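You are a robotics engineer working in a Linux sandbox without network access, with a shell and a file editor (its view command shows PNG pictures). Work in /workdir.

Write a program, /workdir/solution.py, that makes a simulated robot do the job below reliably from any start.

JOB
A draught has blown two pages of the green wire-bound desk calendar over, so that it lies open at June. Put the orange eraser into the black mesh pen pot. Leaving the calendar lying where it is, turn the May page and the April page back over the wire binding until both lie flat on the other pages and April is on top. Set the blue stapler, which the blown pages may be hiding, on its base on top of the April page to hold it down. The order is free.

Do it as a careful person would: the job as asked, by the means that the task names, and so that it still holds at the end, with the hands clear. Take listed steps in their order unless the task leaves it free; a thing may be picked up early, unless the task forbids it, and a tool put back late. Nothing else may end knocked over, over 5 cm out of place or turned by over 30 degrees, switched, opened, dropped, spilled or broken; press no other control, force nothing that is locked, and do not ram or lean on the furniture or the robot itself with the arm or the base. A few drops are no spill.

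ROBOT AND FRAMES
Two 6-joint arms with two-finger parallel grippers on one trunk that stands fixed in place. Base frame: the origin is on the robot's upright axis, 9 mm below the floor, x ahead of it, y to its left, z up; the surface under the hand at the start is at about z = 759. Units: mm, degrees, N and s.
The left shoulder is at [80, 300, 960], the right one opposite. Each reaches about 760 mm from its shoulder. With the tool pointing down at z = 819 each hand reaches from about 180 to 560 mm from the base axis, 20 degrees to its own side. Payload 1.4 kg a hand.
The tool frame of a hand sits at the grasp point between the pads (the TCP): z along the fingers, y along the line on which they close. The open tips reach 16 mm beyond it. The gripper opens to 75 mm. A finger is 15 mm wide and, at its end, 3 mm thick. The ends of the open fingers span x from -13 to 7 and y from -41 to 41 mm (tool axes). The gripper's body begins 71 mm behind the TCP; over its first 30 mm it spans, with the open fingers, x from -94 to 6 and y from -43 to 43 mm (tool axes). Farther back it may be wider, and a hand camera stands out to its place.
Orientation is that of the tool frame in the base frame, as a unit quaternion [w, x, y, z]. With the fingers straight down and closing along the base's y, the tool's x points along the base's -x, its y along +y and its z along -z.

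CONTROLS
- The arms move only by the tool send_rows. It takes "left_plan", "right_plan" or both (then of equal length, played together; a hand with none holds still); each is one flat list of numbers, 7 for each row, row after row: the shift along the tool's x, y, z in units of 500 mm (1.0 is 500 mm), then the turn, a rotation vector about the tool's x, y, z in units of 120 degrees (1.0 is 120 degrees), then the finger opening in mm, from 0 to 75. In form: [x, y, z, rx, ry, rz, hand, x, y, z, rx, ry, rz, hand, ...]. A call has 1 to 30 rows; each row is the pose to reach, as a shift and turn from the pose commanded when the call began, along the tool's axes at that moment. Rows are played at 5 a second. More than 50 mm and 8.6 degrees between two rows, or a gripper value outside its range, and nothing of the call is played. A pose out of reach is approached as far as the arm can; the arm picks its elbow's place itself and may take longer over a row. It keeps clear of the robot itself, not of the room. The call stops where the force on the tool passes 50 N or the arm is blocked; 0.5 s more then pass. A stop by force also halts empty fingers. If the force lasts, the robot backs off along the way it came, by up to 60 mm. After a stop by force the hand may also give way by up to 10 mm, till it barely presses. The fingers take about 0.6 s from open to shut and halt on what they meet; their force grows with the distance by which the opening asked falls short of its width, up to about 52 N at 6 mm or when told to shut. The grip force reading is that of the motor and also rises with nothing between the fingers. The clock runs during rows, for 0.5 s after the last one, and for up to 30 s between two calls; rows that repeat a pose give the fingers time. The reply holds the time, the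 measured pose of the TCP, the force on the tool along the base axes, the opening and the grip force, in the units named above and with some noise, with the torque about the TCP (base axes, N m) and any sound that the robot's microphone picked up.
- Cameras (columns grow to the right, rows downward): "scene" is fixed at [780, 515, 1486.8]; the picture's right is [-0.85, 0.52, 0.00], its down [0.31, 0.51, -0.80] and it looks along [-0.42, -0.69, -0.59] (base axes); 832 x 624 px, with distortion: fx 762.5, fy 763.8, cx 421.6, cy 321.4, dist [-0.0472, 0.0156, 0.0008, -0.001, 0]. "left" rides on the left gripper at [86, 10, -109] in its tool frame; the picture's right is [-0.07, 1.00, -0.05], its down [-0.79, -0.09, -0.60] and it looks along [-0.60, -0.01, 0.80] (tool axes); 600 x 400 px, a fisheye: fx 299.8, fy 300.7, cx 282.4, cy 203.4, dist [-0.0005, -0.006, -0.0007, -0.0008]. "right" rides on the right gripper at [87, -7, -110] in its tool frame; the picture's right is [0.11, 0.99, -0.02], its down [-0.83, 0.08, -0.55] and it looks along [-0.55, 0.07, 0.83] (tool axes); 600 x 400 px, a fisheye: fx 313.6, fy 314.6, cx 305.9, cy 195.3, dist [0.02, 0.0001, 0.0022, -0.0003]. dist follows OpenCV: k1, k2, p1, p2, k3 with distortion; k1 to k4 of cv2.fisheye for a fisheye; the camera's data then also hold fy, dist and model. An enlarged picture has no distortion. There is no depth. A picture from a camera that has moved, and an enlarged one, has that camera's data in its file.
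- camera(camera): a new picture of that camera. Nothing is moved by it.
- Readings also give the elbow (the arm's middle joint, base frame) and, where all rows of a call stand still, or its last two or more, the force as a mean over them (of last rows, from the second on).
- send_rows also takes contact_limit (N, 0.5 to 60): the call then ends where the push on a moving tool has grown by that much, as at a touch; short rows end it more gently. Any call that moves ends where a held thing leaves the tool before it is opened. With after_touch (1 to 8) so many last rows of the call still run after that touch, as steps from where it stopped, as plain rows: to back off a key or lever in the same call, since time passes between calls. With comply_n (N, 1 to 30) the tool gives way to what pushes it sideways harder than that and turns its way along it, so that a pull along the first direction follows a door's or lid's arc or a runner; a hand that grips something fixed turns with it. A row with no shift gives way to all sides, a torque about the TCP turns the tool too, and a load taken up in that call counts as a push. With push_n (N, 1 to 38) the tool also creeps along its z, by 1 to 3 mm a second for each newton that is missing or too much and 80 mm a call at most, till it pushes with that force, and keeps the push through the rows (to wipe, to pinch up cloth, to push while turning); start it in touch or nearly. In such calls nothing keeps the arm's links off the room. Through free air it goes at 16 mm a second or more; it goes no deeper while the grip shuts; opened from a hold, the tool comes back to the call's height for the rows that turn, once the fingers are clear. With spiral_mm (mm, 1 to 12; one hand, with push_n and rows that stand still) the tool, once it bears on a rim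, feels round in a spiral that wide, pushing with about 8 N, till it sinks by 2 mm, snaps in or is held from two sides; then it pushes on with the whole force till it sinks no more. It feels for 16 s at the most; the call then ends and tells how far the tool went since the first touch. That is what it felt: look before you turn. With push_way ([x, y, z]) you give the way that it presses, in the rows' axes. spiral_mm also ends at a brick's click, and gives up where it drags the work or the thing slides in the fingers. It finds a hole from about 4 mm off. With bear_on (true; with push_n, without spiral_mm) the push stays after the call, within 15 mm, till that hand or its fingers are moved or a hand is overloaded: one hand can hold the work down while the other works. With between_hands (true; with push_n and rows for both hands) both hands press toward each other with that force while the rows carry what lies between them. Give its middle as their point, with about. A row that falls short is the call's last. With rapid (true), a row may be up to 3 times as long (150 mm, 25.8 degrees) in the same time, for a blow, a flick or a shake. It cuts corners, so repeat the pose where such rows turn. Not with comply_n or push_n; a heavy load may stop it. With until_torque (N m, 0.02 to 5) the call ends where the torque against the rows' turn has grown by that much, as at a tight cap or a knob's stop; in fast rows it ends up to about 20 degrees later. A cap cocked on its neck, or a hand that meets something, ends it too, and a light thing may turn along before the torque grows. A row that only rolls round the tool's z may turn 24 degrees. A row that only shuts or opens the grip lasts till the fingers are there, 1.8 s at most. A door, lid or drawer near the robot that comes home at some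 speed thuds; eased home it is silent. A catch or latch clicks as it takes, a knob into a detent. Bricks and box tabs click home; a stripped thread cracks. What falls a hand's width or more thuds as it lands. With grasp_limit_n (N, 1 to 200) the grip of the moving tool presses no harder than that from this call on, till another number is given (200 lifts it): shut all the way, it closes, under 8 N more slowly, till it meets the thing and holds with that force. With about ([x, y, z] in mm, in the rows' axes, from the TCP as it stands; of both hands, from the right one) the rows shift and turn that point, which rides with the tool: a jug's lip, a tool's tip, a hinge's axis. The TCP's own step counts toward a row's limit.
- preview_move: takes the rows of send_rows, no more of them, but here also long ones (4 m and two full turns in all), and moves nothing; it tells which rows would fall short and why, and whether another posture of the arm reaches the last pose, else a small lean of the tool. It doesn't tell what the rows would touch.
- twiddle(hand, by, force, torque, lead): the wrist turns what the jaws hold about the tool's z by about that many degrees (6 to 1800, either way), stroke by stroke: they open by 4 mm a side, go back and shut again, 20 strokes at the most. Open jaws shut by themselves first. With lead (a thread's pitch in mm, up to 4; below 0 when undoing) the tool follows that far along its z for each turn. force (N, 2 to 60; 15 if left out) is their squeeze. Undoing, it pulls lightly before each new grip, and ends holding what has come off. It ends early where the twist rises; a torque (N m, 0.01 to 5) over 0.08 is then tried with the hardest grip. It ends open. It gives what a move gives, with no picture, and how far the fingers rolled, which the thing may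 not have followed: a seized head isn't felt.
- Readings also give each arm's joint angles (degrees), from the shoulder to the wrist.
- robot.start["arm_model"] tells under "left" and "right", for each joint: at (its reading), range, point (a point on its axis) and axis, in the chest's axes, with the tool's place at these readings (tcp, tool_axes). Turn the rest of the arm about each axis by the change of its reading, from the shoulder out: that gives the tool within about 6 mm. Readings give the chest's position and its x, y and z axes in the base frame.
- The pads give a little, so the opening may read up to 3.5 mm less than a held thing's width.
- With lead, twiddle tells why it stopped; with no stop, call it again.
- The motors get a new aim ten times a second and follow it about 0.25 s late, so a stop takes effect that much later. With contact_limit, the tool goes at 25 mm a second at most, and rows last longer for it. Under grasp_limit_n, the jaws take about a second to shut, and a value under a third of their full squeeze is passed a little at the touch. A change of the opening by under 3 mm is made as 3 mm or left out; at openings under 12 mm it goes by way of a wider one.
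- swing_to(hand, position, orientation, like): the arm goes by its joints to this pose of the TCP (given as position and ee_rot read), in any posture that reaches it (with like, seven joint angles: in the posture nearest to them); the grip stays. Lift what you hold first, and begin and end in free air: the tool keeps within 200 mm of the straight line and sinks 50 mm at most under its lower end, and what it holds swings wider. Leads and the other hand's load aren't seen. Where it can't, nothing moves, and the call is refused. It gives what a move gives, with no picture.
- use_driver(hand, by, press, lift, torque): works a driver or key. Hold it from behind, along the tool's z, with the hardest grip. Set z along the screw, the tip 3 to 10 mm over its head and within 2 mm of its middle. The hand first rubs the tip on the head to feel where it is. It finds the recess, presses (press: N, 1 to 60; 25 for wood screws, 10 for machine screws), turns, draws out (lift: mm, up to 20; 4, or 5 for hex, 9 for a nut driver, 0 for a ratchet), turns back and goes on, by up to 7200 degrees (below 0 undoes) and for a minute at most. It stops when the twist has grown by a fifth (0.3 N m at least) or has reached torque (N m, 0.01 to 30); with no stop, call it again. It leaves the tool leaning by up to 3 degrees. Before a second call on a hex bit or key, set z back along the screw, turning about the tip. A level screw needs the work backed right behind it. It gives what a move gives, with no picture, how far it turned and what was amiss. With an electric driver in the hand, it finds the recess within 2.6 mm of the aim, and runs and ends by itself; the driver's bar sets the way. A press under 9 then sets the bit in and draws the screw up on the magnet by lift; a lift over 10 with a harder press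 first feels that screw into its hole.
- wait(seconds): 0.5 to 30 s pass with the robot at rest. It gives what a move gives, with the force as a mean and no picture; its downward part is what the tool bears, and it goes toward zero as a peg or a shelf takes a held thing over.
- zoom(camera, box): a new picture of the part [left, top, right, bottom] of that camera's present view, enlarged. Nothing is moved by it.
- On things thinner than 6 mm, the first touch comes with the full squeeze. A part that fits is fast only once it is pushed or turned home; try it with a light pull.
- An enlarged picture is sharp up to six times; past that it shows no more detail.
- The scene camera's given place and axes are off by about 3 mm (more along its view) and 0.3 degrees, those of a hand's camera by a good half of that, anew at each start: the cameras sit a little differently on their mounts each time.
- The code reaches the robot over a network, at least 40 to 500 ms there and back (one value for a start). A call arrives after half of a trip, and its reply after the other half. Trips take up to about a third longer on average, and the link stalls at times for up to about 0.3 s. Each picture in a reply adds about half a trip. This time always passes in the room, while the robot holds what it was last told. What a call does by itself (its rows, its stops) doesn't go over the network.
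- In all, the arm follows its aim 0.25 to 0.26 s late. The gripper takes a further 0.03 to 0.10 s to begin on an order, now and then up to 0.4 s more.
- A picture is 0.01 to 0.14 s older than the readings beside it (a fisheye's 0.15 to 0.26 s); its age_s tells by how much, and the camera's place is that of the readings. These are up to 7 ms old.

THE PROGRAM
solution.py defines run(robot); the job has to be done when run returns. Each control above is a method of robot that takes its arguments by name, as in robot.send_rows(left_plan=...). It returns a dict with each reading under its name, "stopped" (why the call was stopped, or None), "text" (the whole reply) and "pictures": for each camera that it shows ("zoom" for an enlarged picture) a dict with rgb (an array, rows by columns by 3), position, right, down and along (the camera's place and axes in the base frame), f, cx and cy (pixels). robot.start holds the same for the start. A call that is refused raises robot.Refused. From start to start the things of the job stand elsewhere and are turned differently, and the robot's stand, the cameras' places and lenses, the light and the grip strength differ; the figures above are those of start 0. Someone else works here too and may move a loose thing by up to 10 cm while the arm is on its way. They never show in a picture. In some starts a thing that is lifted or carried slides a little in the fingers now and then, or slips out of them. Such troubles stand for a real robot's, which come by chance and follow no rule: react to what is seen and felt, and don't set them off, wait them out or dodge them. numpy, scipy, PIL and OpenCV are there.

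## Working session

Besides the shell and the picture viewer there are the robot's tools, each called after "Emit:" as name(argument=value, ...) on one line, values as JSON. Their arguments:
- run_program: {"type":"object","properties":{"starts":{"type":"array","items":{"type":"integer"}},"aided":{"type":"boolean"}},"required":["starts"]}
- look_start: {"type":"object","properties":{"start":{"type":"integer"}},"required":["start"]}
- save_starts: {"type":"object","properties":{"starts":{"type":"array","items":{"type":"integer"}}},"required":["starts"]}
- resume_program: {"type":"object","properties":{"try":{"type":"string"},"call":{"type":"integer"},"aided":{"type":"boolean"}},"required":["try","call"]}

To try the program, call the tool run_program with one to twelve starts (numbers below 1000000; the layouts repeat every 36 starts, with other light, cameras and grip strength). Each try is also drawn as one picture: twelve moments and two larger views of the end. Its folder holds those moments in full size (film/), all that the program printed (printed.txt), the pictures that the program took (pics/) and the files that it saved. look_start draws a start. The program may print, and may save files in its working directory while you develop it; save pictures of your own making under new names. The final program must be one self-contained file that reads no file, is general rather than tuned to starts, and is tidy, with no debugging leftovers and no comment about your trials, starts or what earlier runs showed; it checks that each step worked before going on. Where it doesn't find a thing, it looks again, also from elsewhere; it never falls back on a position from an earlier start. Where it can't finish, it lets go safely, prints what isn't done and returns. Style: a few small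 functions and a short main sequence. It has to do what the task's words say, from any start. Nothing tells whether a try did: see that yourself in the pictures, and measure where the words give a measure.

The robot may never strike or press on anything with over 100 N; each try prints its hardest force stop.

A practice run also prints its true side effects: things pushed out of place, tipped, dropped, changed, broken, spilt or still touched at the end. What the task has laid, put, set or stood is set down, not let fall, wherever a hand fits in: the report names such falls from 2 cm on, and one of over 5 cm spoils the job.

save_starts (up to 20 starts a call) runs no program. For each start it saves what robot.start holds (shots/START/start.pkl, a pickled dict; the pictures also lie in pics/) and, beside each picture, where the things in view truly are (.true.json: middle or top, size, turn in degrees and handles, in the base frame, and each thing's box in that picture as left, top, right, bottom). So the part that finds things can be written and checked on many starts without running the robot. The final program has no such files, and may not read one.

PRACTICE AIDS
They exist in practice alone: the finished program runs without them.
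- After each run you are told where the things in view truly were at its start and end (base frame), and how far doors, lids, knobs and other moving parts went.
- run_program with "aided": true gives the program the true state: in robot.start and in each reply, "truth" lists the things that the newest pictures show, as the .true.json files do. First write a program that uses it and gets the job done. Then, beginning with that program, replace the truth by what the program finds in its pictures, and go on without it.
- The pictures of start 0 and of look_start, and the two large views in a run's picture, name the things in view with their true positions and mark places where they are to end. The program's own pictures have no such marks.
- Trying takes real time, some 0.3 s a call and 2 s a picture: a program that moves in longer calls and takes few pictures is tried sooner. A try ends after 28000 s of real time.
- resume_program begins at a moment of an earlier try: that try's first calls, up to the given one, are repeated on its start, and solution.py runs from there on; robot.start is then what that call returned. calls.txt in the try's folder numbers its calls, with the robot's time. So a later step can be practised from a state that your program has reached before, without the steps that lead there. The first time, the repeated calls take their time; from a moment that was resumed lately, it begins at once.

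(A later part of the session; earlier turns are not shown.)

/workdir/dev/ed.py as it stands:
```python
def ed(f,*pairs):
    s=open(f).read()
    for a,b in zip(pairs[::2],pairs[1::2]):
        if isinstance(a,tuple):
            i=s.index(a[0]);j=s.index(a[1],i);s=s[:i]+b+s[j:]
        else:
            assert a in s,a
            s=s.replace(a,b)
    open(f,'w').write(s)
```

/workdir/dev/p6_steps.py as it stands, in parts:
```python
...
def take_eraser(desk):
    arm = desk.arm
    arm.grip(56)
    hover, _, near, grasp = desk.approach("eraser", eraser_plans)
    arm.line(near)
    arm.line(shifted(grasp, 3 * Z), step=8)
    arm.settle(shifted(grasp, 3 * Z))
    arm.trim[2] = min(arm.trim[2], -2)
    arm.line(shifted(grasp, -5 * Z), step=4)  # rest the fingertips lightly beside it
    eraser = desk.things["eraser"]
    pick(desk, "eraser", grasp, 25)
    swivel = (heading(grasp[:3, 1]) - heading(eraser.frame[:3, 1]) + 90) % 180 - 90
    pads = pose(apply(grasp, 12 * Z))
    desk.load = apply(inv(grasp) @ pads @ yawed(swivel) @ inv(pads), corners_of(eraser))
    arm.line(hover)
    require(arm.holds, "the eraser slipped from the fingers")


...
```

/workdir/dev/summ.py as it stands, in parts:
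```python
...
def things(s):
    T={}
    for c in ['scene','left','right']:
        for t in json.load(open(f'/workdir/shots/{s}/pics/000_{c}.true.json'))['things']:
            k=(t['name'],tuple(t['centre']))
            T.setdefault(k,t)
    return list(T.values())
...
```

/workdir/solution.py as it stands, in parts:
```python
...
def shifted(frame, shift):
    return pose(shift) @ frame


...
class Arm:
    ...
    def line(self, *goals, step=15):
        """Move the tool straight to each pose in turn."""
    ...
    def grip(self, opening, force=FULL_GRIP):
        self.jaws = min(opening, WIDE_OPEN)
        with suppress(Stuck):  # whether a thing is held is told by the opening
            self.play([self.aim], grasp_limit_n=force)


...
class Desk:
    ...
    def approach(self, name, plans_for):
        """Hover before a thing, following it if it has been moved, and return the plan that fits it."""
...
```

View /workdir/runs/041_start267/film.png

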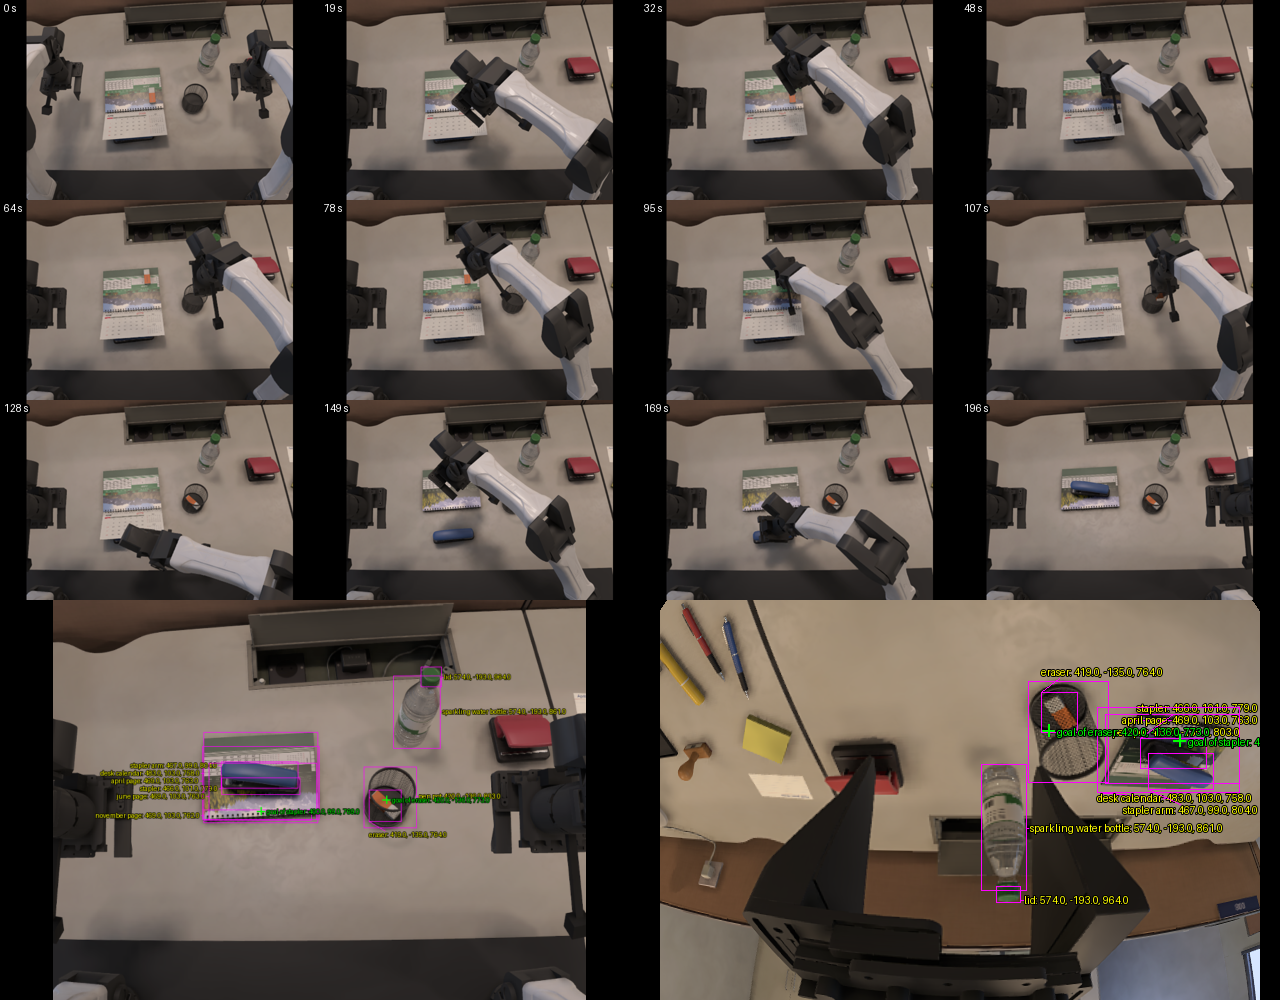

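```bash
cd /workdir && cp solution.py final_v1.py && cat runs/041_start*/printed.txt | head; cat dev/tail.py; cat dev/build.sh; cat dev/lg.sh; ls dev; head -c 5000 runs/041_start267/calls.txt
```

```text
# ---- development logging
import time as _t
np.set_printoptions(precision=1, suppress=True, linewidth=250)
def log(*a):
    with open('log.txt','a') as f: print(*a,file=f)
def _f(T): return f"{T[:3,3].round().astype(int)} y{heading(T[:3,0]):.0f}"
def _h(T):
    z=T[:3,2];return f"{apply(T,16*Z).round().astype(int)} yaw{heading(T[:3,1])-90:.0f} lean{np.degrees(np.arccos(-z[2])):.0f}"
def _wrap(owner,name,after):
    f=owner[name] if isinstance(owner,dict) else getattr(owner,name)
    def g(*a,**k):
        try: r=f(*a,**k)
        except Stuck as e:
            if not getattr(e,'told',0): log('!! STUCK in',name,e);print('stuck:',e);e.told=1
            raise
        m=after(r,*a,**k)
        if m: log(name,m)
        return r
    owner.__setitem__(name,g) if isinstance(owner,dict) else setattr(owner,name,g)
G=globals();_N=[0]
for _n in ('eraser','pot','stapler'):
    _wrap(G,'find_'+_n,lambda r,v:('hand ' if v.fisheye else 'scene ')+(f"{_f(r.frame)} {r.size.round()} {r.score:.2f}" if r else 'None'));FINDERS[_n]=G['find_'+_n]
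_wrap(G,'find_calendar',lambda r,v,m:f"{m} {apply(r[0],85*X)-85*X} {gap(np.eye(4),r[0])[1]} {r[1]:.2f}")
for _n in ('raised_page_angle','eraser_in_pot','shows_april','between_fingers','pot_stands_at','stands_on_page'):_wrap(G,_n,lambda r,*a:str(r))
for _n in ('stow_eraser','turn_pages','set_stapler','let_go'):_wrap(G,_n,lambda r,*a:'====== done')
_wrap(Arm,'view',lambda r,a:f"#{_N[0]} {a.side} {_h(a.tool)} q{a.angles.round().astype(int)}")
_wrap(Arm,'settle',lambda r,a,g,t=0:f"{_h(g)} err {a.tool[:3,3]-g[:3,3]} trim {a.trim} q{a.aim.round().astype(int)}")
_wrap(Arm,'grip',lambda r,a,*k:f"{k} -> {a.opening} at {_h(a.tool)}")
_wrap(Desk,'rank',lambda r,d,a,p,t=None:t and f"{a.side} {t} n{len(r)} "+(f"{r[0][0]:.0f} {_h(r[0][1][1])} .. {_h(r[0][1][-1])}" if r else ''))
_wrap(Arm,'allows',lambda r,a,p:not r and f'NO {_h(p[0])}')
_run=run
class _R:
    def __init__(s,r): s.r=r;s.start=r.start;s.Refused=r.Refused
    def __getattr__(s,n):
        def f(**k):
            _N[0]+=1
            try: r=getattr(s.r,n)(**k)
            except s.Refused as e: log('REFUSED',e);print('refused',e);raise
            for l in r['text'].split('\n'):
                if n=='send_rows' and not l.startswith(('t:','left_','right_','chest')) and 'joints allow' not in l: log('   >',_N[0],l)
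            if n=='send_rows' and 'truth' in s.start: _trace(s,r,k)
            return r
        return f
_P={}
def _trace(s,r,k):
    import traceback
    who='<'.join(f"{f.name}:{f.lineno}" for f in traceback.extract_stack()[::-1] if f.name in('swing','line','settle','grip','stow_eraser','turn_pages','set_stapler','let_go','release','park','look_at'))
    for t in s.r.camera(camera='scene')['truth']:
        if t['name'] in('pen pot','desk calendar','stapler'):
            c=np.array(t['centre']);o=_P.setdefault(t['name'],c)
            if length(c-o)>1.2: log('MOVED',t['name'],c-o,who);_P[t['name']]=c
def run(robot):
    t=_t.process_time();_run(_R(robot));log('cpu',round(_t.process_time()-t),'calls',_N[0])
cd /workdir/dev; cat p[0-9]_*.py > ../solution.py; [ "$1" = final ] || cat tail.py >> ../solution.py; python3 -c "import ast;ast.parse(open('/workdir/solution.py').read())"; wc -l ../solution.py
sed 's/  */ /g; s/\[ /[[/g; s/\[\[/[/g; s/\. / /g; s/\.\]/]/g; s/fit_calendar/ cal/; s/find_//' /workdir/runs/$1*/log.txt | grep -v "${2:-zzzz}"
a.txt
a0.txt
a1.txt
base0.py
base1.py
build.sh
ed.py
herr.py
jo.py
june.png
june_mean.npy
lg.sh
lib.py
m1.png
mk.py
mkres.py
mont.py
o0
o1
old
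p0_geom.py
p1_view.py
p2_calendar.py
p3_things.py
p4_arm.py
p5_desk.py
p6_steps.py
pic.py
probe.py
shots.py
show.py
summ.py
t_apr.py
t_body.py
t_body2.py
t_body3.py
t_cal.py
t_col.py
t_dist.py
t_hand.py
t_lay.py
t_ly.py
t_mask.py
t_pg.py
t_pg2.py
t_plan.py
t_rt.py
t_slip.py
t_th.py
tail.py
topple.py
u.py
zm.py
1 4.3 s send_rows
2 4.4 s preview_move
3 9.9 s send_rows
4 10.9 s send_rows
5 11.9 s wait
6 12.0 s camera
7 13.8 s preview_move
8 16.8 s send_rows
9 17.8 s wait
10 17.9 s camera
11 19.3 s camera
12 20.8 s preview_move
13 22.8 s send_rows
14 23.8 s wait
15 23.9 s camera
16 24.7 s camera
17 25.0 s preview_move
18 27.6 s send_rows
19 28.6 s wait
20 28.7 s camera
21 31.6 s send_rows
22 31.8 s preview_move
23 34.5 s send_rows
24 35.6 s wait
25 35.6 s camera
26 37.2 s preview_move
27 38.6 s send_rows
28 40.0 s send_rows
29 41.1 s send_rows
30 41.9 s send_rows
31 42.7 s send_rows
32 43.8 s send_rows
33 47.2 s send_rows
34 47.9 s send_rows
35 49.0 s wait
36 50.5 s send_rows
37 50.6 s preview_move
38 53.8 s send_rows
39 54.9 s wait
40 54.9 s camera
41 56.7 s preview_move
42 58.9 s send_rows
43 59.9 s wait
44 60.0 s camera
45 62.2 s preview_move
46 64.2 s send_rows
47 65.3 s wait
48 65.3 s camera
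49 67.7 s preview_move
50 71.7 s send_rows
51 72.7 s wait
52 72.8 s camera
53 74.4 s preview_move
54 76.6 s send_rows
55 77.6 s wait
56 77.7 s camera
57 80.6 s send_rows
58 80.8 s preview_move
59 84.0 s send_rows
60 85.0 s wait
61 85.1 s camera
62 85.5 s preview_move
63 86.8 s send_rows
64 88.2 s send_rows
65 89.3 s send_rows
66 90.1 s send_rows
67 91.3 s send_rows
68 93.8 s send_rows
69 94.6 s send_rows
70 96.3 s send_rows
71 96.4 s preview_move
72 100.2 s send_rows
73 101.2 s wait
74 101.3 s camera
75 103.7 s preview_move
76 105.4 s send_rows
77 106.6 s send_rows
78 107.3 s send_rows
79 108.4 s wait
80 108.5 s camera
81 110.1 s send_rows
82 111.0 s send_rows
83 112.6 s send_rows
84 112.7 s preview_move
85 114.5 s send_rows
86 115.5 s wait
87 115.6 s camera
88 118.2 s preview_move
89 120.8 s send_rows
90 121.9 s wait
91 121.9 s camera
92 124.4 s send_rows
93 124.6 s preview_move
94 128.2 s send_rows
95 129.5 s send_rows
96 130.3 s send_rows
97 135.8 s send_rows
98 137.0 s send_rows
99 138.2 s send_rows
100 139.3 s send_rows
101 139.4 s preview_move
102 143.2 s send_rows
103 144.2 s wait
104 144.3 s camera
105 149.3 s camera
106 149.9 s preview_move
107 152.9 s send_rows
108 154.0 s wait
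109 154.0 s camera
110 155.8 s send_rows
111 156.0 s preview_move
112 160.2 s send_rows
113 161.2 s wait
114 161.3 s camera
115 162.4 s preview_move
116 163.8 s send_rows
117 165.9 s send_rows
118 166.7 s send_rows
119 167.7 s wait
120 167.8 s camera
121 168.9 s send_rows
122 169.7 s send_rows
123 171.1 s send_rows
124 172.0 s send_rows
125 172.8 s send_rows
126 176.7 s send_rows
127 177.5 s send_rows
128 178.2 s send_rows
129 179.2 s send_rows
130 180.0 s send_rows
131 181.8 s send_rows
132 182.8 s send_rows
133 184.3 s send_rows
134 184.4 s preview_move
135 187.2 s send_rows
136 188.2 s wait
137 188.3 s camera
138 194.5 s send_rows
139 196.0 s send_rows
```

```bash
cd /workdir && sh dev/build.sh && cd dev && cat pic.py && ls ../runs/041_start267/pics | head -60
```

```text
1093 ../solution.py
import glob,sys,re
from mont import *
def pics(run):
    d=glob.glob(f'/workdir/runs/{run}*')[0]
    n=[int(x) for x in re.findall(r'view #(\d+)',open(d+'/log.txt').read())]
    f=[x for x in sorted(glob.glob(d+'/pics/*.png')) if '/000_' not in x and 'scene' not in x]
    return dict(zip(n,f))
if __name__=='__main__':
    F=[];L=[]
    for a in sys.argv[2:]:
        r,ns=a.split(':')
        for n in ns.split(','):F.append((255*(cv2.imread(pics(r)[int(n)])/255.)**0.7).astype('uint8'));L.append(r+' #'+n)
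    mont(F,'m1.png',int(sys.argv[1]),1,L)
000_left.json
000_left.png
000_right.json
000_right.png
000_scene.json
000_scene.png
007_right.json
007_right.png
012_right.json
012_right.png
013_scene.json
013_scene.png
017_right.json
017_right.png
018_scene.json
018_scene.png
022_right.json
022_right.png
028_right.json
028_right.png
047_right.json
047_right.png
052_right.json
052_right.png
057_right.json
057_right.png
062_right.json
062_right.png
067_right.json
067_right.png
073_right.json
073_right.png
089_right.json
089_right.png
096_right.json
096_right.png
104_right.json
104_right.png
109_right.json
109_right.png
125_right.json
125_right.png
126_scene.json
126_scene.png
130_right.json
130_right.png
136_right.json
136_right.png
142_right.json
142_right.png
162_right.json
162_right.png
```

Emit:
run_program(starts=[266,267,269], aided=true)

```text
start 266: the program ran to its end; ended at 239 s after 153 calls; force stops 0; side effects: none; picture: runs/042_start266/film.png
truly, at the start (base frame, mm): eraser middle [476.0, -61.0, 769.0], turned -5.0 degrees; pen pot middle [423.0, -207.0, 802.0], turned -95.0 degrees; april page middle [374.0, 18.0, 795.0], turned to 148.0 degrees (shut 0.0, open 335.0); may page middle [375.0, 18.0, 796.0], turned to 148.0 degrees (shut 0.0, open 335.0); stapler middle [340.0, 33.0, 769.0], turned -99.0 degrees; desk calendar middle [515.0, 6.0, 758.0], turned 85.0 degrees; hole punch lever middle [568.0, -441.0, 807.0], turned to -0.0 degrees (shut 0.0, open 16.0); hole punch middle [577.0, -446.0, 771.0], turned -119.0 degrees; stapler arm middle [340.0, 32.0, 793.0], turned to -0.0 degrees (shut 0.0, open 9.0); june page middle [501.0, 7.0, 763.0], turned to 0.2 degrees (shut 0.0, open 335.0); july page middle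 [501.0, 7.0, 763.0], turned to 0.2 degrees (shut 0.0, open 335.0); august page middle [501.0, 7.0, 762.0], turned to 0.1 degrees (shut 0.0, open 335.0); september page middle [501.0, 7.0, 762.0], turned to 0.1 degrees (shut 0.0, open 335.0); october page middle [501.0, 7.0, 762.0], turned to 0.1 degrees (shut 0.0, open 335.0); november page middle [501.0, 7.0, 761.0], turned to 0.0 degrees (shut 0.0, open 335.0); december page middle [501.0, 7.0, 761.0], turned to -0.0 degrees (shut 0.0, open 335.0)
truly, at the end (base frame, mm): eraser middle [424.0, -212.0, 763.0], turned 171.0 degrees; pen pot middle [425.0, -209.0, 802.0], turned -94.0 degrees; april page middle [504.0, 15.0, 763.0], turned to 0.1 degrees (shut 0.0, open 335.0); may page middle [504.0, 15.0, 763.0], turned to 0.1 degrees (shut 0.0, open 335.0); stapler middle [507.0, 13.0, 778.0], turned -97.0 degrees; desk calendar middle [518.0, 13.0, 758.0], turned 84.0 degrees; hole punch lever middle [568.0, -441.0, 807.0], turned to -0.0 degrees (shut 0.0, open 16.0); stapler arm middle [507.0, 12.0, 802.0], turned to -0.0 degrees (shut 0.0, open 9.0); pen middle [275.0, -636.0, 758.0], turned -15.0 degrees; hole punch middle [577.0, -446.0, 771.0], turned -119.0 degrees; june page middle [504.0, 15.0, 763.0], turned to 0.1 degrees (shut 0.0, open 335.0); july page middle [504.0, 15.0, 762.0], turned to 0.1 degrees (shut 0.0, open 335.0); august page middle [504.0, 15.0, 762.0], turned to 0.1 degrees (shut 0.0, open 335.0); september page middle [504.0, 15.0, 762.0], turned to 0.1 degrees (shut 0.0, open 335.0); october page middle [504.0, 15.0, 761.0], turned to 0.0 degrees (shut 0.0, open 335.0); november page middle [504.0, 15.0, 761.0], turned to 0.0 degrees (shut 0.0, open 335.0)
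truly, parts that move: april page turns from 0 (shut) to 335 (open) degrees: 148 at the start, 0.1 to 148.9 on the way, 0.1 at the end; may page turns from 0 (shut) to 335 (open) degrees: 148 at the start, 0.1 to 148.9 on the way, 0.1 at the end; hole punch lever turns from 0 (shut) to 16 (open) degrees: -0 at the start, -0 to -0 on the way, -0 at the end; stapler arm turns from 0 (shut) to 9 (open) degrees: -0 at the start, -0 to -0 on the way, -0 at the end; june page turns from 0 (shut) to 335 (open) degrees: 0.2 at the start, 0 to 0.3 on the way, 0.1 at the end; july page turns from 0 (shut) to 335 (open) degrees: 0.2 at the start, 0 to 0.2 on the way, 0.1 at the end; august page turns from 0 (shut) to 335 (open) degrees: 0.1 at the start, 0 to 0.2 on the way, 0.1 at the end; september page turns from 0 (shut) to 335 (open) degrees: 0.1 at the start, 0 to 0.1 on the way, 0.1 at the end

start 267: the program ran to its end; ended at 153 s after 157 calls; force stops 0; side effects: none; picture: runs/042_start267/film.png
truly, at the start (base frame, mm): eraser middle [447.0, 17.0, 770.0], turned 4.0 degrees; pen pot middle [419.0, -135.0, 803.0], turned -86.0 degrees; april page middle [333.0, 79.0, 794.0], turned to 150.0 degrees (shut 0.0, open 335.0); may page middle [333.0, 79.0, 794.0], turned to 150.0 degrees (shut 0.0, open 335.0); stapler middle [291.0, 84.0, 770.0], turned -83.0 degrees; desk calendar middle [474.0, 90.0, 759.0], turned 94.0 degrees; hole punch lever middle [553.0, -417.0, 809.0], turned to -0.0 degrees (shut 0.0, open 16.0); sparkling water bottle middle [574.0, -193.0, 861.0], turned -156.0 degrees; lid middle [574.0, -193.0, 964.0], turned -156.0 degrees; hole punch middle [562.0, -416.0, 772.0], turned -86.0 degrees; june page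 middle [460.0, 89.0, 763.0], turned to 0.2 degrees (shut 0.0, open 335.0); july page middle [460.0, 89.0, 763.0], turned to 0.2 degrees (shut 0.0, open 335.0); august page middle [460.0, 89.0, 763.0], turned to 0.1 degrees (shut 0.0, open 335.0); september page middle [460.0, 89.0, 762.0], turned to 0.1 degrees (shut 0.0, open 335.0); october page middle [460.0, 89.0, 762.0], turned to 0.1 degrees (shut 0.0, open 335.0); november page middle [460.0, 89.0, 762.0], turned to 0.0 degrees (shut 0.0, open 335.0)
truly, at the end (base frame, mm): eraser middle [419.0, -143.0, 769.0], turned 104.0 degrees; pen pot middle [418.0, -143.0, 803.0], turned -85.0 degrees; april page middle [468.0, 102.0, 763.0], turned to 0.1 degrees (shut 0.0, open 335.0); may page middle [468.0, 102.0, 763.0], turned to 0.1 degrees (shut 0.0, open 335.0); stapler middle [470.0, 99.0, 779.0], turned -96.0 degrees; desk calendar middle [482.0, 103.0, 758.0], turned 93.0 degrees; lid middle [574.0, -193.0, 964.0], turned -156.0 degrees; stapler arm middle [471.0, 97.0, 804.0], turned to -0.0 degrees (shut 0.0, open 9.0); sparkling water bottle middle [574.0, -193.0, 861.0], turned -156.0 degrees; june page middle [468.0, 102.0, 763.0], turned to 0.1 degrees (shut 0.0, open 335.0); july page middle [468.0, 102.0, 763.0], turned to 0.1 degrees (shut 0.0, open 335.0); august page middle [468.0, 102.0, 763.0], turned to 0.1 degrees (shut 0.0, open 335.0); september page middle [468.0, 102.0, 762.0], turned to 0.0 degrees (shut 0.0, open 335.0); october page middle [468.0, 102.0, 762.0], turned to 0.0 degrees (shut 0.0, open 335.0); november page middle [468.0, 102.0, 762.0], turned to 0.0 degrees (shut 0.0, open 335.0); december page middle [468.0, 102.0, 761.0], turned to -0.0 degrees (shut 0.0, open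 335.0)
truly, parts that move: april page turns from 0 (shut) to 335 (open) degrees: 150 at the start, 0.1 to 150.7 on the way, 0.1 at the end; may page turns from 0 (shut) to 335 (open) degrees: 150 at the start, 0.1 to 150.6 on the way, 0.1 at the end; hole punch lever turns from 0 (shut) to 16 (open) degrees: -0 at the start, -0 to -0 on the way, -0 at the end; june page turns from 0 (shut) to 335 (open) degrees: 0.2 at the start, 0.1 to 0.3 on the way, 0.1 at the end; july page turns from 0 (shut) to 335 (open) degrees: 0.2 at the start, 0.1 to 0.2 on the way, 0.1 at the end; august page turns from 0 (shut) to 335 (open) degrees: 0.1 at the start, 0.1 to 0.2 on the way, 0.1 at the end; september page turns from 0 (shut) to 335 (open) degrees: 0.1 at the start, 0 to 0.1 on the way, 0 at the end; october page turns from 0 (shut) to 335 (open) degrees: 0.1 at the start, 0 to 0.1 on the way, 0 at the end

start 269: the program ran to its end; ended at 216 s after 207 calls; force stops 0; side effects: none; picture: runs/042_start269/film.png
truly, at the start (base frame, mm): eraser middle [493.0, 23.0, 760.0], turned 0.0 degrees; pen pot middle [453.0, -127.0, 795.0], turned -90.0 degrees; april page middle [384.0, 93.0, 785.0], turned to 149.1 degrees (shut 0.0, open 335.0); may page middle [384.0, 93.0, 785.0], turned to 149.1 degrees (shut 0.0, open 335.0); stapler middle [346.0, 101.0, 760.0], turned -82.0 degrees; desk calendar middle [525.0, 93.0, 749.0], turned 90.0 degrees; hole punch lever middle [528.0, -350.0, 799.0], turned to -0.0 degrees (shut 0.0, open 16.0); hole punch middle [537.0, -351.0, 762.0], turned -96.0 degrees; stapler arm middle [347.0, 100.0, 785.0], turned to -0.0 degrees (shut 0.0, open 9.0); lid middle [622.0, 412.0, 898.0], turned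 -63.0 degrees; coffee jar middle [622.0, 412.0, 826.0], turned -63.0 degrees; june page middle [512.0, 93.0, 753.0], turned to 0.2 degrees (shut 0.0, open 335.0); july page middle [512.0, 93.0, 753.0], turned to 0.2 degrees (shut 0.0, open 335.0); august page middle [512.0, 93.0, 753.0], turned to 0.1 degrees (shut 0.0, open 335.0); september page middle [512.0, 93.0, 752.0], turned to 0.1 degrees (shut 0.0, open 335.0); october page middle [512.0, 93.0, 752.0], turned to 0.1 degrees (shut 0.0, open 335.0)
truly, at the end (base frame, mm): eraser middle [452.0, -122.0, 754.0], turned 74.0 degrees; pen pot middle [451.0, -123.0, 795.0], turned -92.0 degrees; april page middle [518.0, 99.0, 754.0], turned to 0.2 degrees (shut 0.0, open 335.0); may page middle [518.0, 99.0, 754.0], turned to 0.1 degrees (shut 0.0, open 335.0); stapler middle [505.0, 101.0, 770.0], turned -110.0 degrees; desk calendar middle [532.0, 99.0, 749.0], turned 90.0 degrees; hole punch lever middle [528.0, -350.0, 799.0], turned to -0.0 degrees (shut 0.0, open 16.0); stapler arm middle [505.0, 99.0, 795.0], turned to -0.0 degrees (shut 0.0, open 9.0); hole punch middle [537.0, -351.0, 762.0], turned -96.0 degrees; lid middle [622.0, 412.0, 898.0], turned -63.0 degrees; pen middle [343.0, -567.0, 749.0], turned -10.0 degrees; june page middle [518.0, 99.0, 753.0], turned to 0.1 degrees (shut 0.0, open 335.0); july page middle [518.0, 99.0, 753.0], turned to 0.1 degrees (shut 0.0, open 335.0); august page middle [518.0, 99.0, 753.0], turned to 0.1 degrees (shut 0.0, open 335.0); september page middle [518.0, 99.0, 752.0], turned to 0.1 degrees (shut 0.0, open 335.0); october page middle [518.0, 99.0, 752.0], turned to 0.0 degrees (shut 0.0, open 335.0)
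truly, parts that move: april page turns from 0 (shut) to 335 (open) degrees: 149.1 at the start, 0.2 to 149.7 on the way, 0.2 at the end; may page turns from 0 (shut) to 335 (open) degrees: 149.1 at the start, 0.1 to 149.6 on the way, 0.1 at the end; hole punch lever turns from 0 (shut) to 16 (open) degrees: -0 at the start, -0 to -0 on the way, -0 at the end; stapler arm turns from 0 (shut) to 9 (open) degrees: -0 at the start, -0 to -0 on the way, -0 at the end; june page turns from 0 (shut) to 335 (open) degrees: 0.2 at the start, 0.1 to 0.3 on the way, 0.1 at the end; july page turns from 0 (shut) to 335 (open) degrees: 0.2 at the start, 0.1 to 0.2 on the way, 0.1 at the end; august page turns from 0 (shut) to 335 (open) degrees: 0.1 at the start, 0.1 to 0.2 on the way, 0.1 at the end; september page turns from 0 (shut) to 335 (open) degrees: 0.1 at the start, 0.1 to 0.1 on the way, 0.1 at the end
stuck: the fingers missed the eraser
```

```bash
cd /workdir && cp final_v1.py solution.py; cd dev; for s in 266 267 269; do echo == $s; sh lg.sh 042_start$s 'rank\|calendar June\|calendar April' | sed '/stow_eraser ======/q' | cut -c1-170; sh lg.sh 042_start$s | sed '1,/stow_eraser ======/d' | grep 'MOVED desk'; done
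```

```text
== 266
view #5 right [43 -36 144] yaw45 lean20 q[33 42 61 56 88 -6]
view #9 right [-85 -116 180] yaw45 lean15 q[36 14 94 62 90 -5]
raised_page_angle 147.5
pot scene None
view #14 right [-25 -174 150] yaw30 lean10 q[23 23 88 64 91 -3]
pot hand [12 -220 -6] y0 [79 79 96] 0.80
eraser_in_pot False
eraser scene [51 -71 4] y2 [63 22 12] 0.89
view #19 right [15 -92 156] yaw30 lean15 q[30 37 66 67 93 4]
eraser hand [52 -69 4] y-1 [62 22 12] 0.91
grip (56,) -> 55.9 at [14 -92 156] yaw30 lean15
view #24 right [47 -70 93] yaw-1 lean20 q[31 44 69 55 103 35]
eraser hand [51 -70 4] y-0 [64 23 12] 0.93
settle [61 -70 9] yaw-0 lean20 err [-0.1 0.3 0.1] trim [-1.2 -2.9 -6.7] q[30 53 74 41 103 33]
MOVED desk calendar [2 5 0] grip:593<stow_eraser:936
grip (0, 25) -> 21.1 at [63 -70 4] yaw-1 lean21
grip (0, 25) -> 21.1 at [63 -70 4] yaw-1 lean21
view #37 right [15 -219 149] yaw-0 lean10 q[14 28 81 66 95 18]
pot hand [10 -222 -6] y0 [78 78 96] 0.67
settle [10 -222 104] yaw0 lean10 err [0.5 1.3 0.1] trim [-1.3 -2.6 -5.9] q[13 29 92 55 95 18]
view #43 right [11 -221 104] yaw-0 lean11 q[14 29 90 56 95 19]
pot_stands_at True
MOVED pen pot [2 -2 0] grip:593<release:890<stow_eraser:937
grip (32.1,) -> 32.0 at [10 -223 86] yaw-0 lean10
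view #50 right [-25 -233 184] yaw14 lean15 q[15 14 93 64 93 5]
pot hand [12 -226 -6] y0 [79 79 97] 0.79
eraser_in_pot True
stow_eraser ====== done
MOVED desk calendar [1 2 0] line:579<set_stapler:996
== 267
view #6 right [43 -40 145] yaw44 lean20 q[43 46 54 60 88 -5]
view #10 right [-74 -109 185] yaw45 lean10 q[44 24 78 70 87 -7]
raised_page_angle 149.25
pot scene None
view #15 right [-22 -175 153] yaw30 lean11 q[31 26 83 64 87 -6]
pot hand [12 -218 -6] y0 [79 79 97] 0.82
eraser_in_pot False
eraser scene [51 -71 4] y-1 [63 22 12] 0.93
view #20 right [18 -92 157] yaw30 lean15 q[38 40 60 68 88 1]
eraser hand [52 -69 4] y-1 [63 22 12] 0.93
grip (56,) -> 55.9 at [17 -95 157] yaw30 lean15
view #25 right [48 -71 94] yaw-1 lean20 q[39 47 63 56 99 32]
eraser hand [50 -69 4] y1 [64 23 12] 0.96
settle [61 -69 9] yaw1 lean20 err [1.8 0.4 0.4] trim [0.4 -1.6 -6.3] q[39 56 68 42 99 30]
MOVED desk calendar [1 6 -1] grip:593<stow_eraser:936
grip (0, 25) -> 21.9 at [65 -68 4] yaw1 lean21
grip (0, 25) -> 21.9 at [64 -69 3] yaw1 lean21
view #40 right [15 -217 152] yaw-0 lean15 q[24 26 83 60 93 17]
pot hand [10 -223 -6] y0 [81 81 99] 0.63
settle [12 -223 105] yaw0 lean15 err [-0.6 0.5 0.4] trim [-0.7 -0.8 -4 ] q[23 27 93 49 92 16]
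view #46 right [11 -222 106] yaw0 lean15 q[24 26 93 49 93 17]
pot_stands_at True
MOVED pen pot [-1 -8 0] grip:593<release:890<stow_eraser:937
grip (32.6,) -> 32.4 at [13 -223 90] yaw-0 lean16
view #53 right [-26 -223 186] yaw0 lean15 q[25 16 88 64 93 18]
pot hand [8 -230 -6] y0 [81 81 99] 0.79
eraser_in_pot True
stow_eraser ====== done
MOVED desk calendar [4 2 1] line:579<turn_pages:958
MOVED desk calendar [3 5 -1] line:579<set_stapler:996
== 269
view #6 right [35 -45 143] yaw45 lean26 q[39 50 49 56 88 -5]
view #10 right [35 -134 134] yaw31 lean19 q[32 42 63 56 90 1]
view #14 right [-84 -115 182] yaw45 lean15 q[43 26 78 62 91 -1]
raised_page_angle 149.0
pot scene [12 -217 -6] y0 [83 83 101] 0.74
view #19 right [-19 -236 187] yaw30 lean15 q[24 22 81 62 90 -6]
pot hand [10 -220 -6] y0 [83 83 101] 0.74
eraser_in_pot False
eraser scene [51 -68 4] y-1 [64 23 12] 0.94
view #24 right [14 -106 152] yaw44 lean20 q[36 40 62 58 89 -8]
eraser hand [52 -68 4] y-0 [64 23 12] 0.94
grip (56,) -> 56.0 at [14 -108 152] yaw45 lean20
view #29 right [46 -70 92] yaw10 lean20 q[39 58 45 59 101 27]
eraser hand [52 -68 4] y-1 [64 23 12] 0.90
settle [62 -69 9] yaw9 lean20 err [0.1 -0.3 0.6] trim [0.9 -0.7 -5.8] q[38 67 48 48 101 27]
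MOVED desk calendar [2 3 0] grip:593<stow_eraser:936
grip (0, 25) -> 0.0 at [66 -67 3] yaw9 lean21
grip (0, 25) -> 0.0 at [66 -67 3] yaw9 lean21
!! STUCK in stow_eraser the fingers missed the eraser
let_go ====== done
view #44 right [-92 -101 182] yaw15 lean15 q[47 27 76 64 100 30]
raised_page_angle 148.0
view #48 right [-26 -164 151] yaw0 lean11 q[33 35 71 65 97 32]
pot hand [8 -220 -6] y0 [83 83 101] 0.83
eraser_in_pot False
view #52 right [11 -34 139] yaw30 lean25 q[44 49 52 55 97 13]
eraser hand [133 -16 3] y-1 [63 22 12] 0.88
view #56 right [70 -54 144] yaw30 lean30 q[39 51 49 50 96 8]
eraser hand [133 -19 4] y2 [63 22 12] 0.93
grip (56,) -> 56.0 at [69 -55 145] yaw30 lean30
view #61 right [101 -31 89] yaw22 lean35 q[40 60 46 40 102 15]
eraser hand [132 -16 4] y1 [63 22 12] 0.93
settle [124 -16 11] yaw31 lean40 err [0.1 0.6 1.5] trim [2.2 1.3 -3.3] q[39 67 54 19 96 6]
grip (0, 25) -> 22.0 at [128 -12 7] yaw31 lean41
grip (0, 25) -> 22.0 at [127 -12 7] yaw31 lean41
view #74 right [-5 -219 155] yaw0 lean10 q[26 34 72 65 96 25]
pot hand [10 -222 -6] y0 [83 83 102] 0.65
settle [-3 -222 128] yaw0 lean10 err [0.2 1.1 1.4] trim [1.4 0.4 -4.8] q[25 34 78 58 96 24]
view #81 right [-2 -221 130] yaw-0 lean11 q[25 34 78 59 96 25]
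pot_stands_at True
MOVED pen pot [-2 4 0] grip:593<release:890<stow_eraser:937
grip (33.0,) -> 33.2 at [0 -220 85] yaw0 lean11
view #88 right [-28 -222 187] yaw0 lean14 q[27 24 80 64 98 26]
pot hand [7 -218 -6] y0 [83 83 101] 0.81
eraser_in_pot True
stow_eraser ====== done
MOVED desk calendar [3 1 0] line:579<turn_pages:958
MOVED desk calendar [2 2 0] line:579<set_stapler:996
```

```bash
cd /workdir/dev && python3 - <<'E'
from ed import ed
ed('p6_steps.py','''    hover, _, near, grasp = desk.approach("eraser", eraser_plans)
    arm.line(near)
''','''    hover, _, near, grasp = desk.approach("eraser", eraser_plans)
    eraser = desk.things["eraser"]
    arm.line(near)
''','''    arm.trim[2] = min(arm.trim[2], -2)
    arm.line(shifted(grasp, -5 * Z), step=4)  # rest the fingertips lightly beside it
    eraser = desk.things["eraser"]
''','''    arm.grip(eraser.size[1] + 12)  # fingers that shut while they touch the page drag the calendar
    arm.trim[2] = min(arm.trim[2], -2)
    arm.line(shifted(grasp, -5 * Z), step=4)  # rest the fingertips lightly beside it
''')
E
sh build.sh; grep -n -A18 '^def take_eraser' ../solution.py
```

```text
1094 ../solution.py
899:def take_eraser(desk):
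900-    arm = desk.arm
901-    arm.grip(56)
902-    hover, _, near, grasp = desk.approach("eraser", eraser_plans)
903-    eraser = desk.things["eraser"]
904-    arm.line(near)
905-    arm.line(shifted(grasp, 3 * Z), step=8)
906-    arm.settle(shifted(grasp, 3 * Z))
907-    arm.grip(eraser.size[1] + 12)  # fingers that shut while they touch the page drag the calendar
908-    arm.trim[2] = min(arm.trim[2], -2)
909-    arm.line(shifted(grasp, -5 * Z), step=4)  # rest the fingertips lightly beside it
910-    pick(desk, "eraser", grasp, 25)
911-    swivel = (heading(grasp[:3, 1]) - heading(eraser.frame[:3, 1]) + 90) % 180 - 90
912-    pads = pose(apply(grasp, 12 * Z))
913-    desk.load = apply(inv(grasp) @ pads @ yawed(swivel) @ inv(pads), corners_of(eraser))
914-    arm.line(hover)
915-    require(arm.holds, "the eraser slipped from the fingers")
916-
917-
```

Emit:
run_program(starts=[266,267,269], aided=true)

```text
start 266: the program ran to its end; ended at 244 s after 157 calls; force stops 0; side effects: none; picture: runs/043_start266/film.png
truly, at the start (base frame, mm): eraser middle [476.0, -61.0, 769.0], turned -5.0 degrees; pen pot middle [423.0, -207.0, 802.0], turned -95.0 degrees; april page middle [374.0, 18.0, 795.0], turned to 148.0 degrees (shut 0.0, open 335.0); may page middle [375.0, 18.0, 796.0], turned to 148.0 degrees (shut 0.0, open 335.0); stapler middle [340.0, 33.0, 769.0], turned -99.0 degrees; desk calendar middle [515.0, 6.0, 758.0], turned 85.0 degrees; hole punch lever middle [568.0, -441.0, 807.0], turned to -0.0 degrees (shut 0.0, open 16.0); hole punch middle [577.0, -446.0, 771.0], turned -119.0 degrees; stapler arm middle [340.0, 32.0, 793.0], turned to -0.0 degrees (shut 0.0, open 9.0); june page middle [501.0, 7.0,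 763.0], turned to 0.2 degrees (shut 0.0, open 335.0); july page middle [501.0, 7.0, 763.0], turned to 0.2 degrees (shut 0.0, open 335.0); august page middle [501.0, 7.0, 762.0], turned to 0.1 degrees (shut 0.0, open 335.0); september page middle [501.0, 7.0, 762.0], turned to 0.1 degrees (shut 0.0, open 335.0); october page middle [501.0, 7.0, 762.0], turned to 0.1 degrees (shut 0.0, open 335.0); november page middle [501.0, 7.0, 761.0], turned to 0.0 degrees (shut 0.0, open 335.0); december page middle [501.0, 7.0, 761.0], turned to -0.0 degrees (shut 0.0, open 335.0)
truly, at the end (base frame, mm): eraser middle [410.0, -192.0, 788.0], turned -141.0 degrees; pen pot middle [423.0, -209.0, 802.0], turned -95.0 degrees; april page middle [504.0, 12.0, 763.0], turned to 0.1 degrees (shut 0.0, open 335.0); may page middle [504.0, 12.0, 763.0], turned to 0.1 degrees (shut 0.0, open 335.0); stapler middle [510.0, 10.0, 778.0], turned -99.0 degrees; desk calendar middle [518.0, 11.0, 758.0], turned 84.0 degrees; hole punch lever middle [568.0, -441.0, 807.0], turned to -0.0 degrees (shut 0.0, open 16.0); stapler arm middle [510.0, 8.0, 802.0], turned to -0.0 degrees (shut 0.0, open 9.0); pen middle [275.0, -636.0, 758.0], turned -15.0 degrees; hole punch middle [577.0, -446.0, 771.0], turned -119.0 degrees; june page middle [504.0, 12.0, 763.0], turned to 0.1 degrees (shut 0.0, open 335.0); july page middle [504.0, 12.0, 762.0], turned to 0.1 degrees (shut 0.0, open 335.0); august page middle [504.0, 12.0, 762.0], turned to 0.1 degrees (shut 0.0, open 335.0); september page middle [504.0, 12.0, 762.0], turned to 0.1 degrees (shut 0.0, open 335.0); october page middle [504.0, 12.0, 761.0], turned to 0.0 degrees (shut 0.0, open 335.0); november page middle [504.0, 12.0, 761.0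], turned to 0.0 degrees (shut 0.0, open 335.0)
truly, parts that move: april page turns from 0 (shut) to 335 (open) degrees: 148 at the start, 0 to 149 on the way, 0.1 at the end; may page turns from 0 (shut) to 335 (open) degrees: 148 at the start, 0 to 148.9 on the way, 0.1 at the end; hole punch lever turns from 0 (shut) to 16 (open) degrees: -0 at the start, -0 to -0 on the way, -0 at the end; stapler arm turns from 0 (shut) to 9 (open) degrees: -0 at the start, -0 to -0 on the way, -0 at the end; june page turns from 0 (shut) to 335 (open) degrees: 0.2 at the start, 0 to 0.3 on the way, 0.1 at the end; july page turns from 0 (shut) to 335 (open) degrees: 0.2 at the start, 0 to 0.2 on the way, 0.1 at the end; august page turns from 0 (shut) to 335 (open) degrees: 0.1 at the start, 0 to 0.2 on the way, 0.1 at the end; september page turns from 0 (shut) to 335 (open) degrees: 0.1 at the start, 0 to 0.1 on the way, 0.1 at the end

start 267: the program ran to its end; ended at 152 s after 157 calls; force stops 0; side effects: none; picture: runs/043_start267/film.png
truly, at the start (base frame, mm): eraser middle [447.0, 17.0, 770.0], turned 4.0 degrees; pen pot middle [419.0, -135.0, 803.0], turned -86.0 degrees; april page middle [333.0, 79.0, 794.0], turned to 150.0 degrees (shut 0.0, open 335.0); may page middle [333.0, 79.0, 794.0], turned to 150.0 degrees (shut 0.0, open 335.0); stapler middle [291.0, 84.0, 770.0], turned -83.0 degrees; desk calendar middle [474.0, 90.0, 759.0], turned 94.0 degrees; hole punch lever middle [553.0, -417.0, 809.0], turned to -0.0 degrees (shut 0.0, open 16.0); sparkling water bottle middle [574.0, -193.0, 861.0], turned -156.0 degrees; lid middle [574.0, -193.0, 964.0], turned -156.0 degrees; hole punch middle [562.0, -416.0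, 772.0], turned -86.0 degrees; june page middle [460.0, 89.0, 763.0], turned to 0.2 degrees (shut 0.0, open 335.0); july page middle [460.0, 89.0, 763.0], turned to 0.2 degrees (shut 0.0, open 335.0); august page middle [460.0, 89.0, 763.0], turned to 0.1 degrees (shut 0.0, open 335.0); september page middle [460.0, 89.0, 762.0], turned to 0.1 degrees (shut 0.0, open 335.0); october page middle [460.0, 89.0, 762.0], turned to 0.1 degrees (shut 0.0, open 335.0); november page middle [460.0, 89.0, 762.0], turned to 0.0 degrees (shut 0.0, open 335.0)
truly, at the end (base frame, mm): eraser middle [421.0, -141.0, 764.0], turned -49.0 degrees; pen pot middle [422.0, -142.0, 803.0], turned -86.0 degrees; april page middle [467.0, 100.0, 763.0], turned to 0.1 degrees (shut 0.0, open 335.0); may page middle [467.0, 100.0, 763.0], turned to 0.1 degrees (shut 0.0, open 335.0); stapler middle [467.0, 99.0, 779.0], turned -96.0 degrees; desk calendar middle [481.0, 101.0, 758.0], turned 93.0 degrees; lid middle [574.0, -193.0, 964.0], turned -156.0 degrees; stapler arm middle [467.0, 98.0, 804.0], turned to -0.0 degrees (shut 0.0, open 9.0); sparkling water bottle middle [574.0, -193.0, 861.0], turned -156.0 degrees; june page middle [467.0, 100.0, 763.0], turned to 0.1 degrees (shut 0.0, open 335.0); july page middle [467.0, 100.0, 763.0], turned to 0.1 degrees (shut 0.0, open 335.0); august page middle [467.0, 100.0, 763.0], turned to 0.1 degrees (shut 0.0, open 335.0); september page middle [467.0, 100.0, 762.0], turned to 0.0 degrees (shut 0.0, open 335.0); october page middle [467.0, 100.0, 762.0], turned to 0.0 degrees (shut 0.0, open 335.0); november page middle [467.0, 100.0, 762.0], turned to 0.0 degrees (shut 0.0, open 335.0); december page middle [467.0, 100.0, 761.0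], turned to -0.0 degrees (shut 0.0, open 335.0)
truly, parts that move: april page turns from 0 (shut) to 335 (open) degrees: 150 at the start, 0.1 to 150.6 on the way, 0.1 at the end; may page turns from 0 (shut) to 335 (open) degrees: 150 at the start, 0.1 to 150.5 on the way, 0.1 at the end; hole punch lever turns from 0 (shut) to 16 (open) degrees: -0 at the start, -0 to -0 on the way, -0 at the end; june page turns from 0 (shut) to 335 (open) degrees: 0.2 at the start, 0.1 to 0.3 on the way, 0.1 at the end; july page turns from 0 (shut) to 335 (open) degrees: 0.2 at the start, 0.1 to 0.2 on the way, 0.1 at the end; august page turns from 0 (shut) to 335 (open) degrees: 0.1 at the start, 0.1 to 0.2 on the way, 0.1 at the end; september page turns from 0 (shut) to 335 (open) degrees: 0.1 at the start, 0 to 0.1 on the way, 0 at the end; october page turns from 0 (shut) to 335 (open) degrees: 0.1 at the start, 0 to 0.1 on the way, 0 at the end

start 269: the program ran to its end; ended at 169 s after 164 calls; force stops 0; side effects: none; picture: runs/043_start269/film.png
truly, at the start (base frame, mm): eraser middle [493.0, 23.0, 760.0], turned 0.0 degrees; pen pot middle [453.0, -127.0, 795.0], turned -90.0 degrees; april page middle [384.0, 93.0, 785.0], turned to 149.1 degrees (shut 0.0, open 335.0); may page middle [384.0, 93.0, 785.0], turned to 149.1 degrees (shut 0.0, open 335.0); stapler middle [346.0, 101.0, 760.0], turned -82.0 degrees; desk calendar middle [525.0, 93.0, 749.0], turned 90.0 degrees; hole punch lever middle [528.0, -350.0, 799.0], turned to -0.0 degrees (shut 0.0, open 16.0); hole punch middle [537.0, -351.0, 762.0], turned -96.0 degrees; stapler arm middle [347.0, 100.0, 785.0], turned to -0.0 degrees (shut 0.0, open 9.0);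 lid middle [622.0, 412.0, 898.0], turned -63.0 degrees; coffee jar middle [622.0, 412.0, 826.0], turned -63.0 degrees; june page middle [512.0, 93.0, 753.0], turned to 0.2 degrees (shut 0.0, open 335.0); july page middle [512.0, 93.0, 753.0], turned to 0.2 degrees (shut 0.0, open 335.0); august page middle [512.0, 93.0, 753.0], turned to 0.1 degrees (shut 0.0, open 335.0); september page middle [512.0, 93.0, 752.0], turned to 0.1 degrees (shut 0.0, open 335.0); october page middle [512.0, 93.0, 752.0], turned to 0.1 degrees (shut 0.0, open 335.0)
truly, at the end (base frame, mm): eraser middle [453.0, -128.0, 754.0], turned 169.0 degrees; pen pot middle [454.0, -127.0, 795.0], turned -90.0 degrees; april page middle [515.0, 95.0, 754.0], turned to 0.2 degrees (shut 0.0, open 335.0); may page middle [515.0, 95.0, 754.0], turned to 0.1 degrees (shut 0.0, open 335.0); stapler middle [502.0, 95.0, 770.0], turned -110.0 degrees; desk calendar middle [529.0, 95.0, 749.0], turned 90.0 degrees; hole punch lever middle [528.0, -350.0, 799.0], turned to -0.0 degrees (shut 0.0, open 16.0); stapler arm middle [502.0, 93.0, 795.0], turned to -0.0 degrees (shut 0.0, open 9.0); hole punch middle [537.0, -351.0, 762.0], turned -96.0 degrees; pen middle [343.0, -567.0, 749.0], turned -10.0 degrees; lid middle [622.0, 412.0, 898.0], turned -63.0 degrees; june page middle [515.0, 95.0, 753.0], turned to 0.1 degrees (shut 0.0, open 335.0); july page middle [515.0, 95.0, 753.0], turned to 0.1 degrees (shut 0.0, open 335.0); august page middle [515.0, 95.0, 753.0], turned to 0.1 degrees (shut 0.0, open 335.0); september page middle [515.0, 95.0, 752.0], turned to 0.1 degrees (shut 0.0, open 335.0); october page middle [515.0, 95.0, 752.0], turned to 0.0 degrees (shut 0.0, open 335.0)
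truly, parts that move: april page turns from 0 (shut) to 335 (open) degrees: 149.1 at the start, 0.2 to 149.2 on the way, 0.2 at the end; may page turns from 0 (shut) to 335 (open) degrees: 149.1 at the start, 0.1 to 149.2 on the way, 0.1 at the end; hole punch lever turns from 0 (shut) to 16 (open) degrees: -0 at the start, -0 to -0 on the way, -0 at the end; stapler arm turns from 0 (shut) to 9 (open) degrees: -0 at the start, -0 to -0 on the way, -0 at the end; june page turns from 0 (shut) to 335 (open) degrees: 0.2 at the start, 0.1 to 0.3 on the way, 0.1 at the end; july page turns from 0 (shut) to 335 (open) degrees: 0.2 at the start, 0.1 to 0.2 on the way, 0.1 at the end; august page turns from 0 (shut) to 335 (open) degrees: 0.1 at the start, 0.1 to 0.2 on the way, 0.1 at the end; september page turns from 0 (shut) to 335 (open) degrees: 0.1 at the start, 0.1 to 0.1 on the way, 0.1 at the end
```

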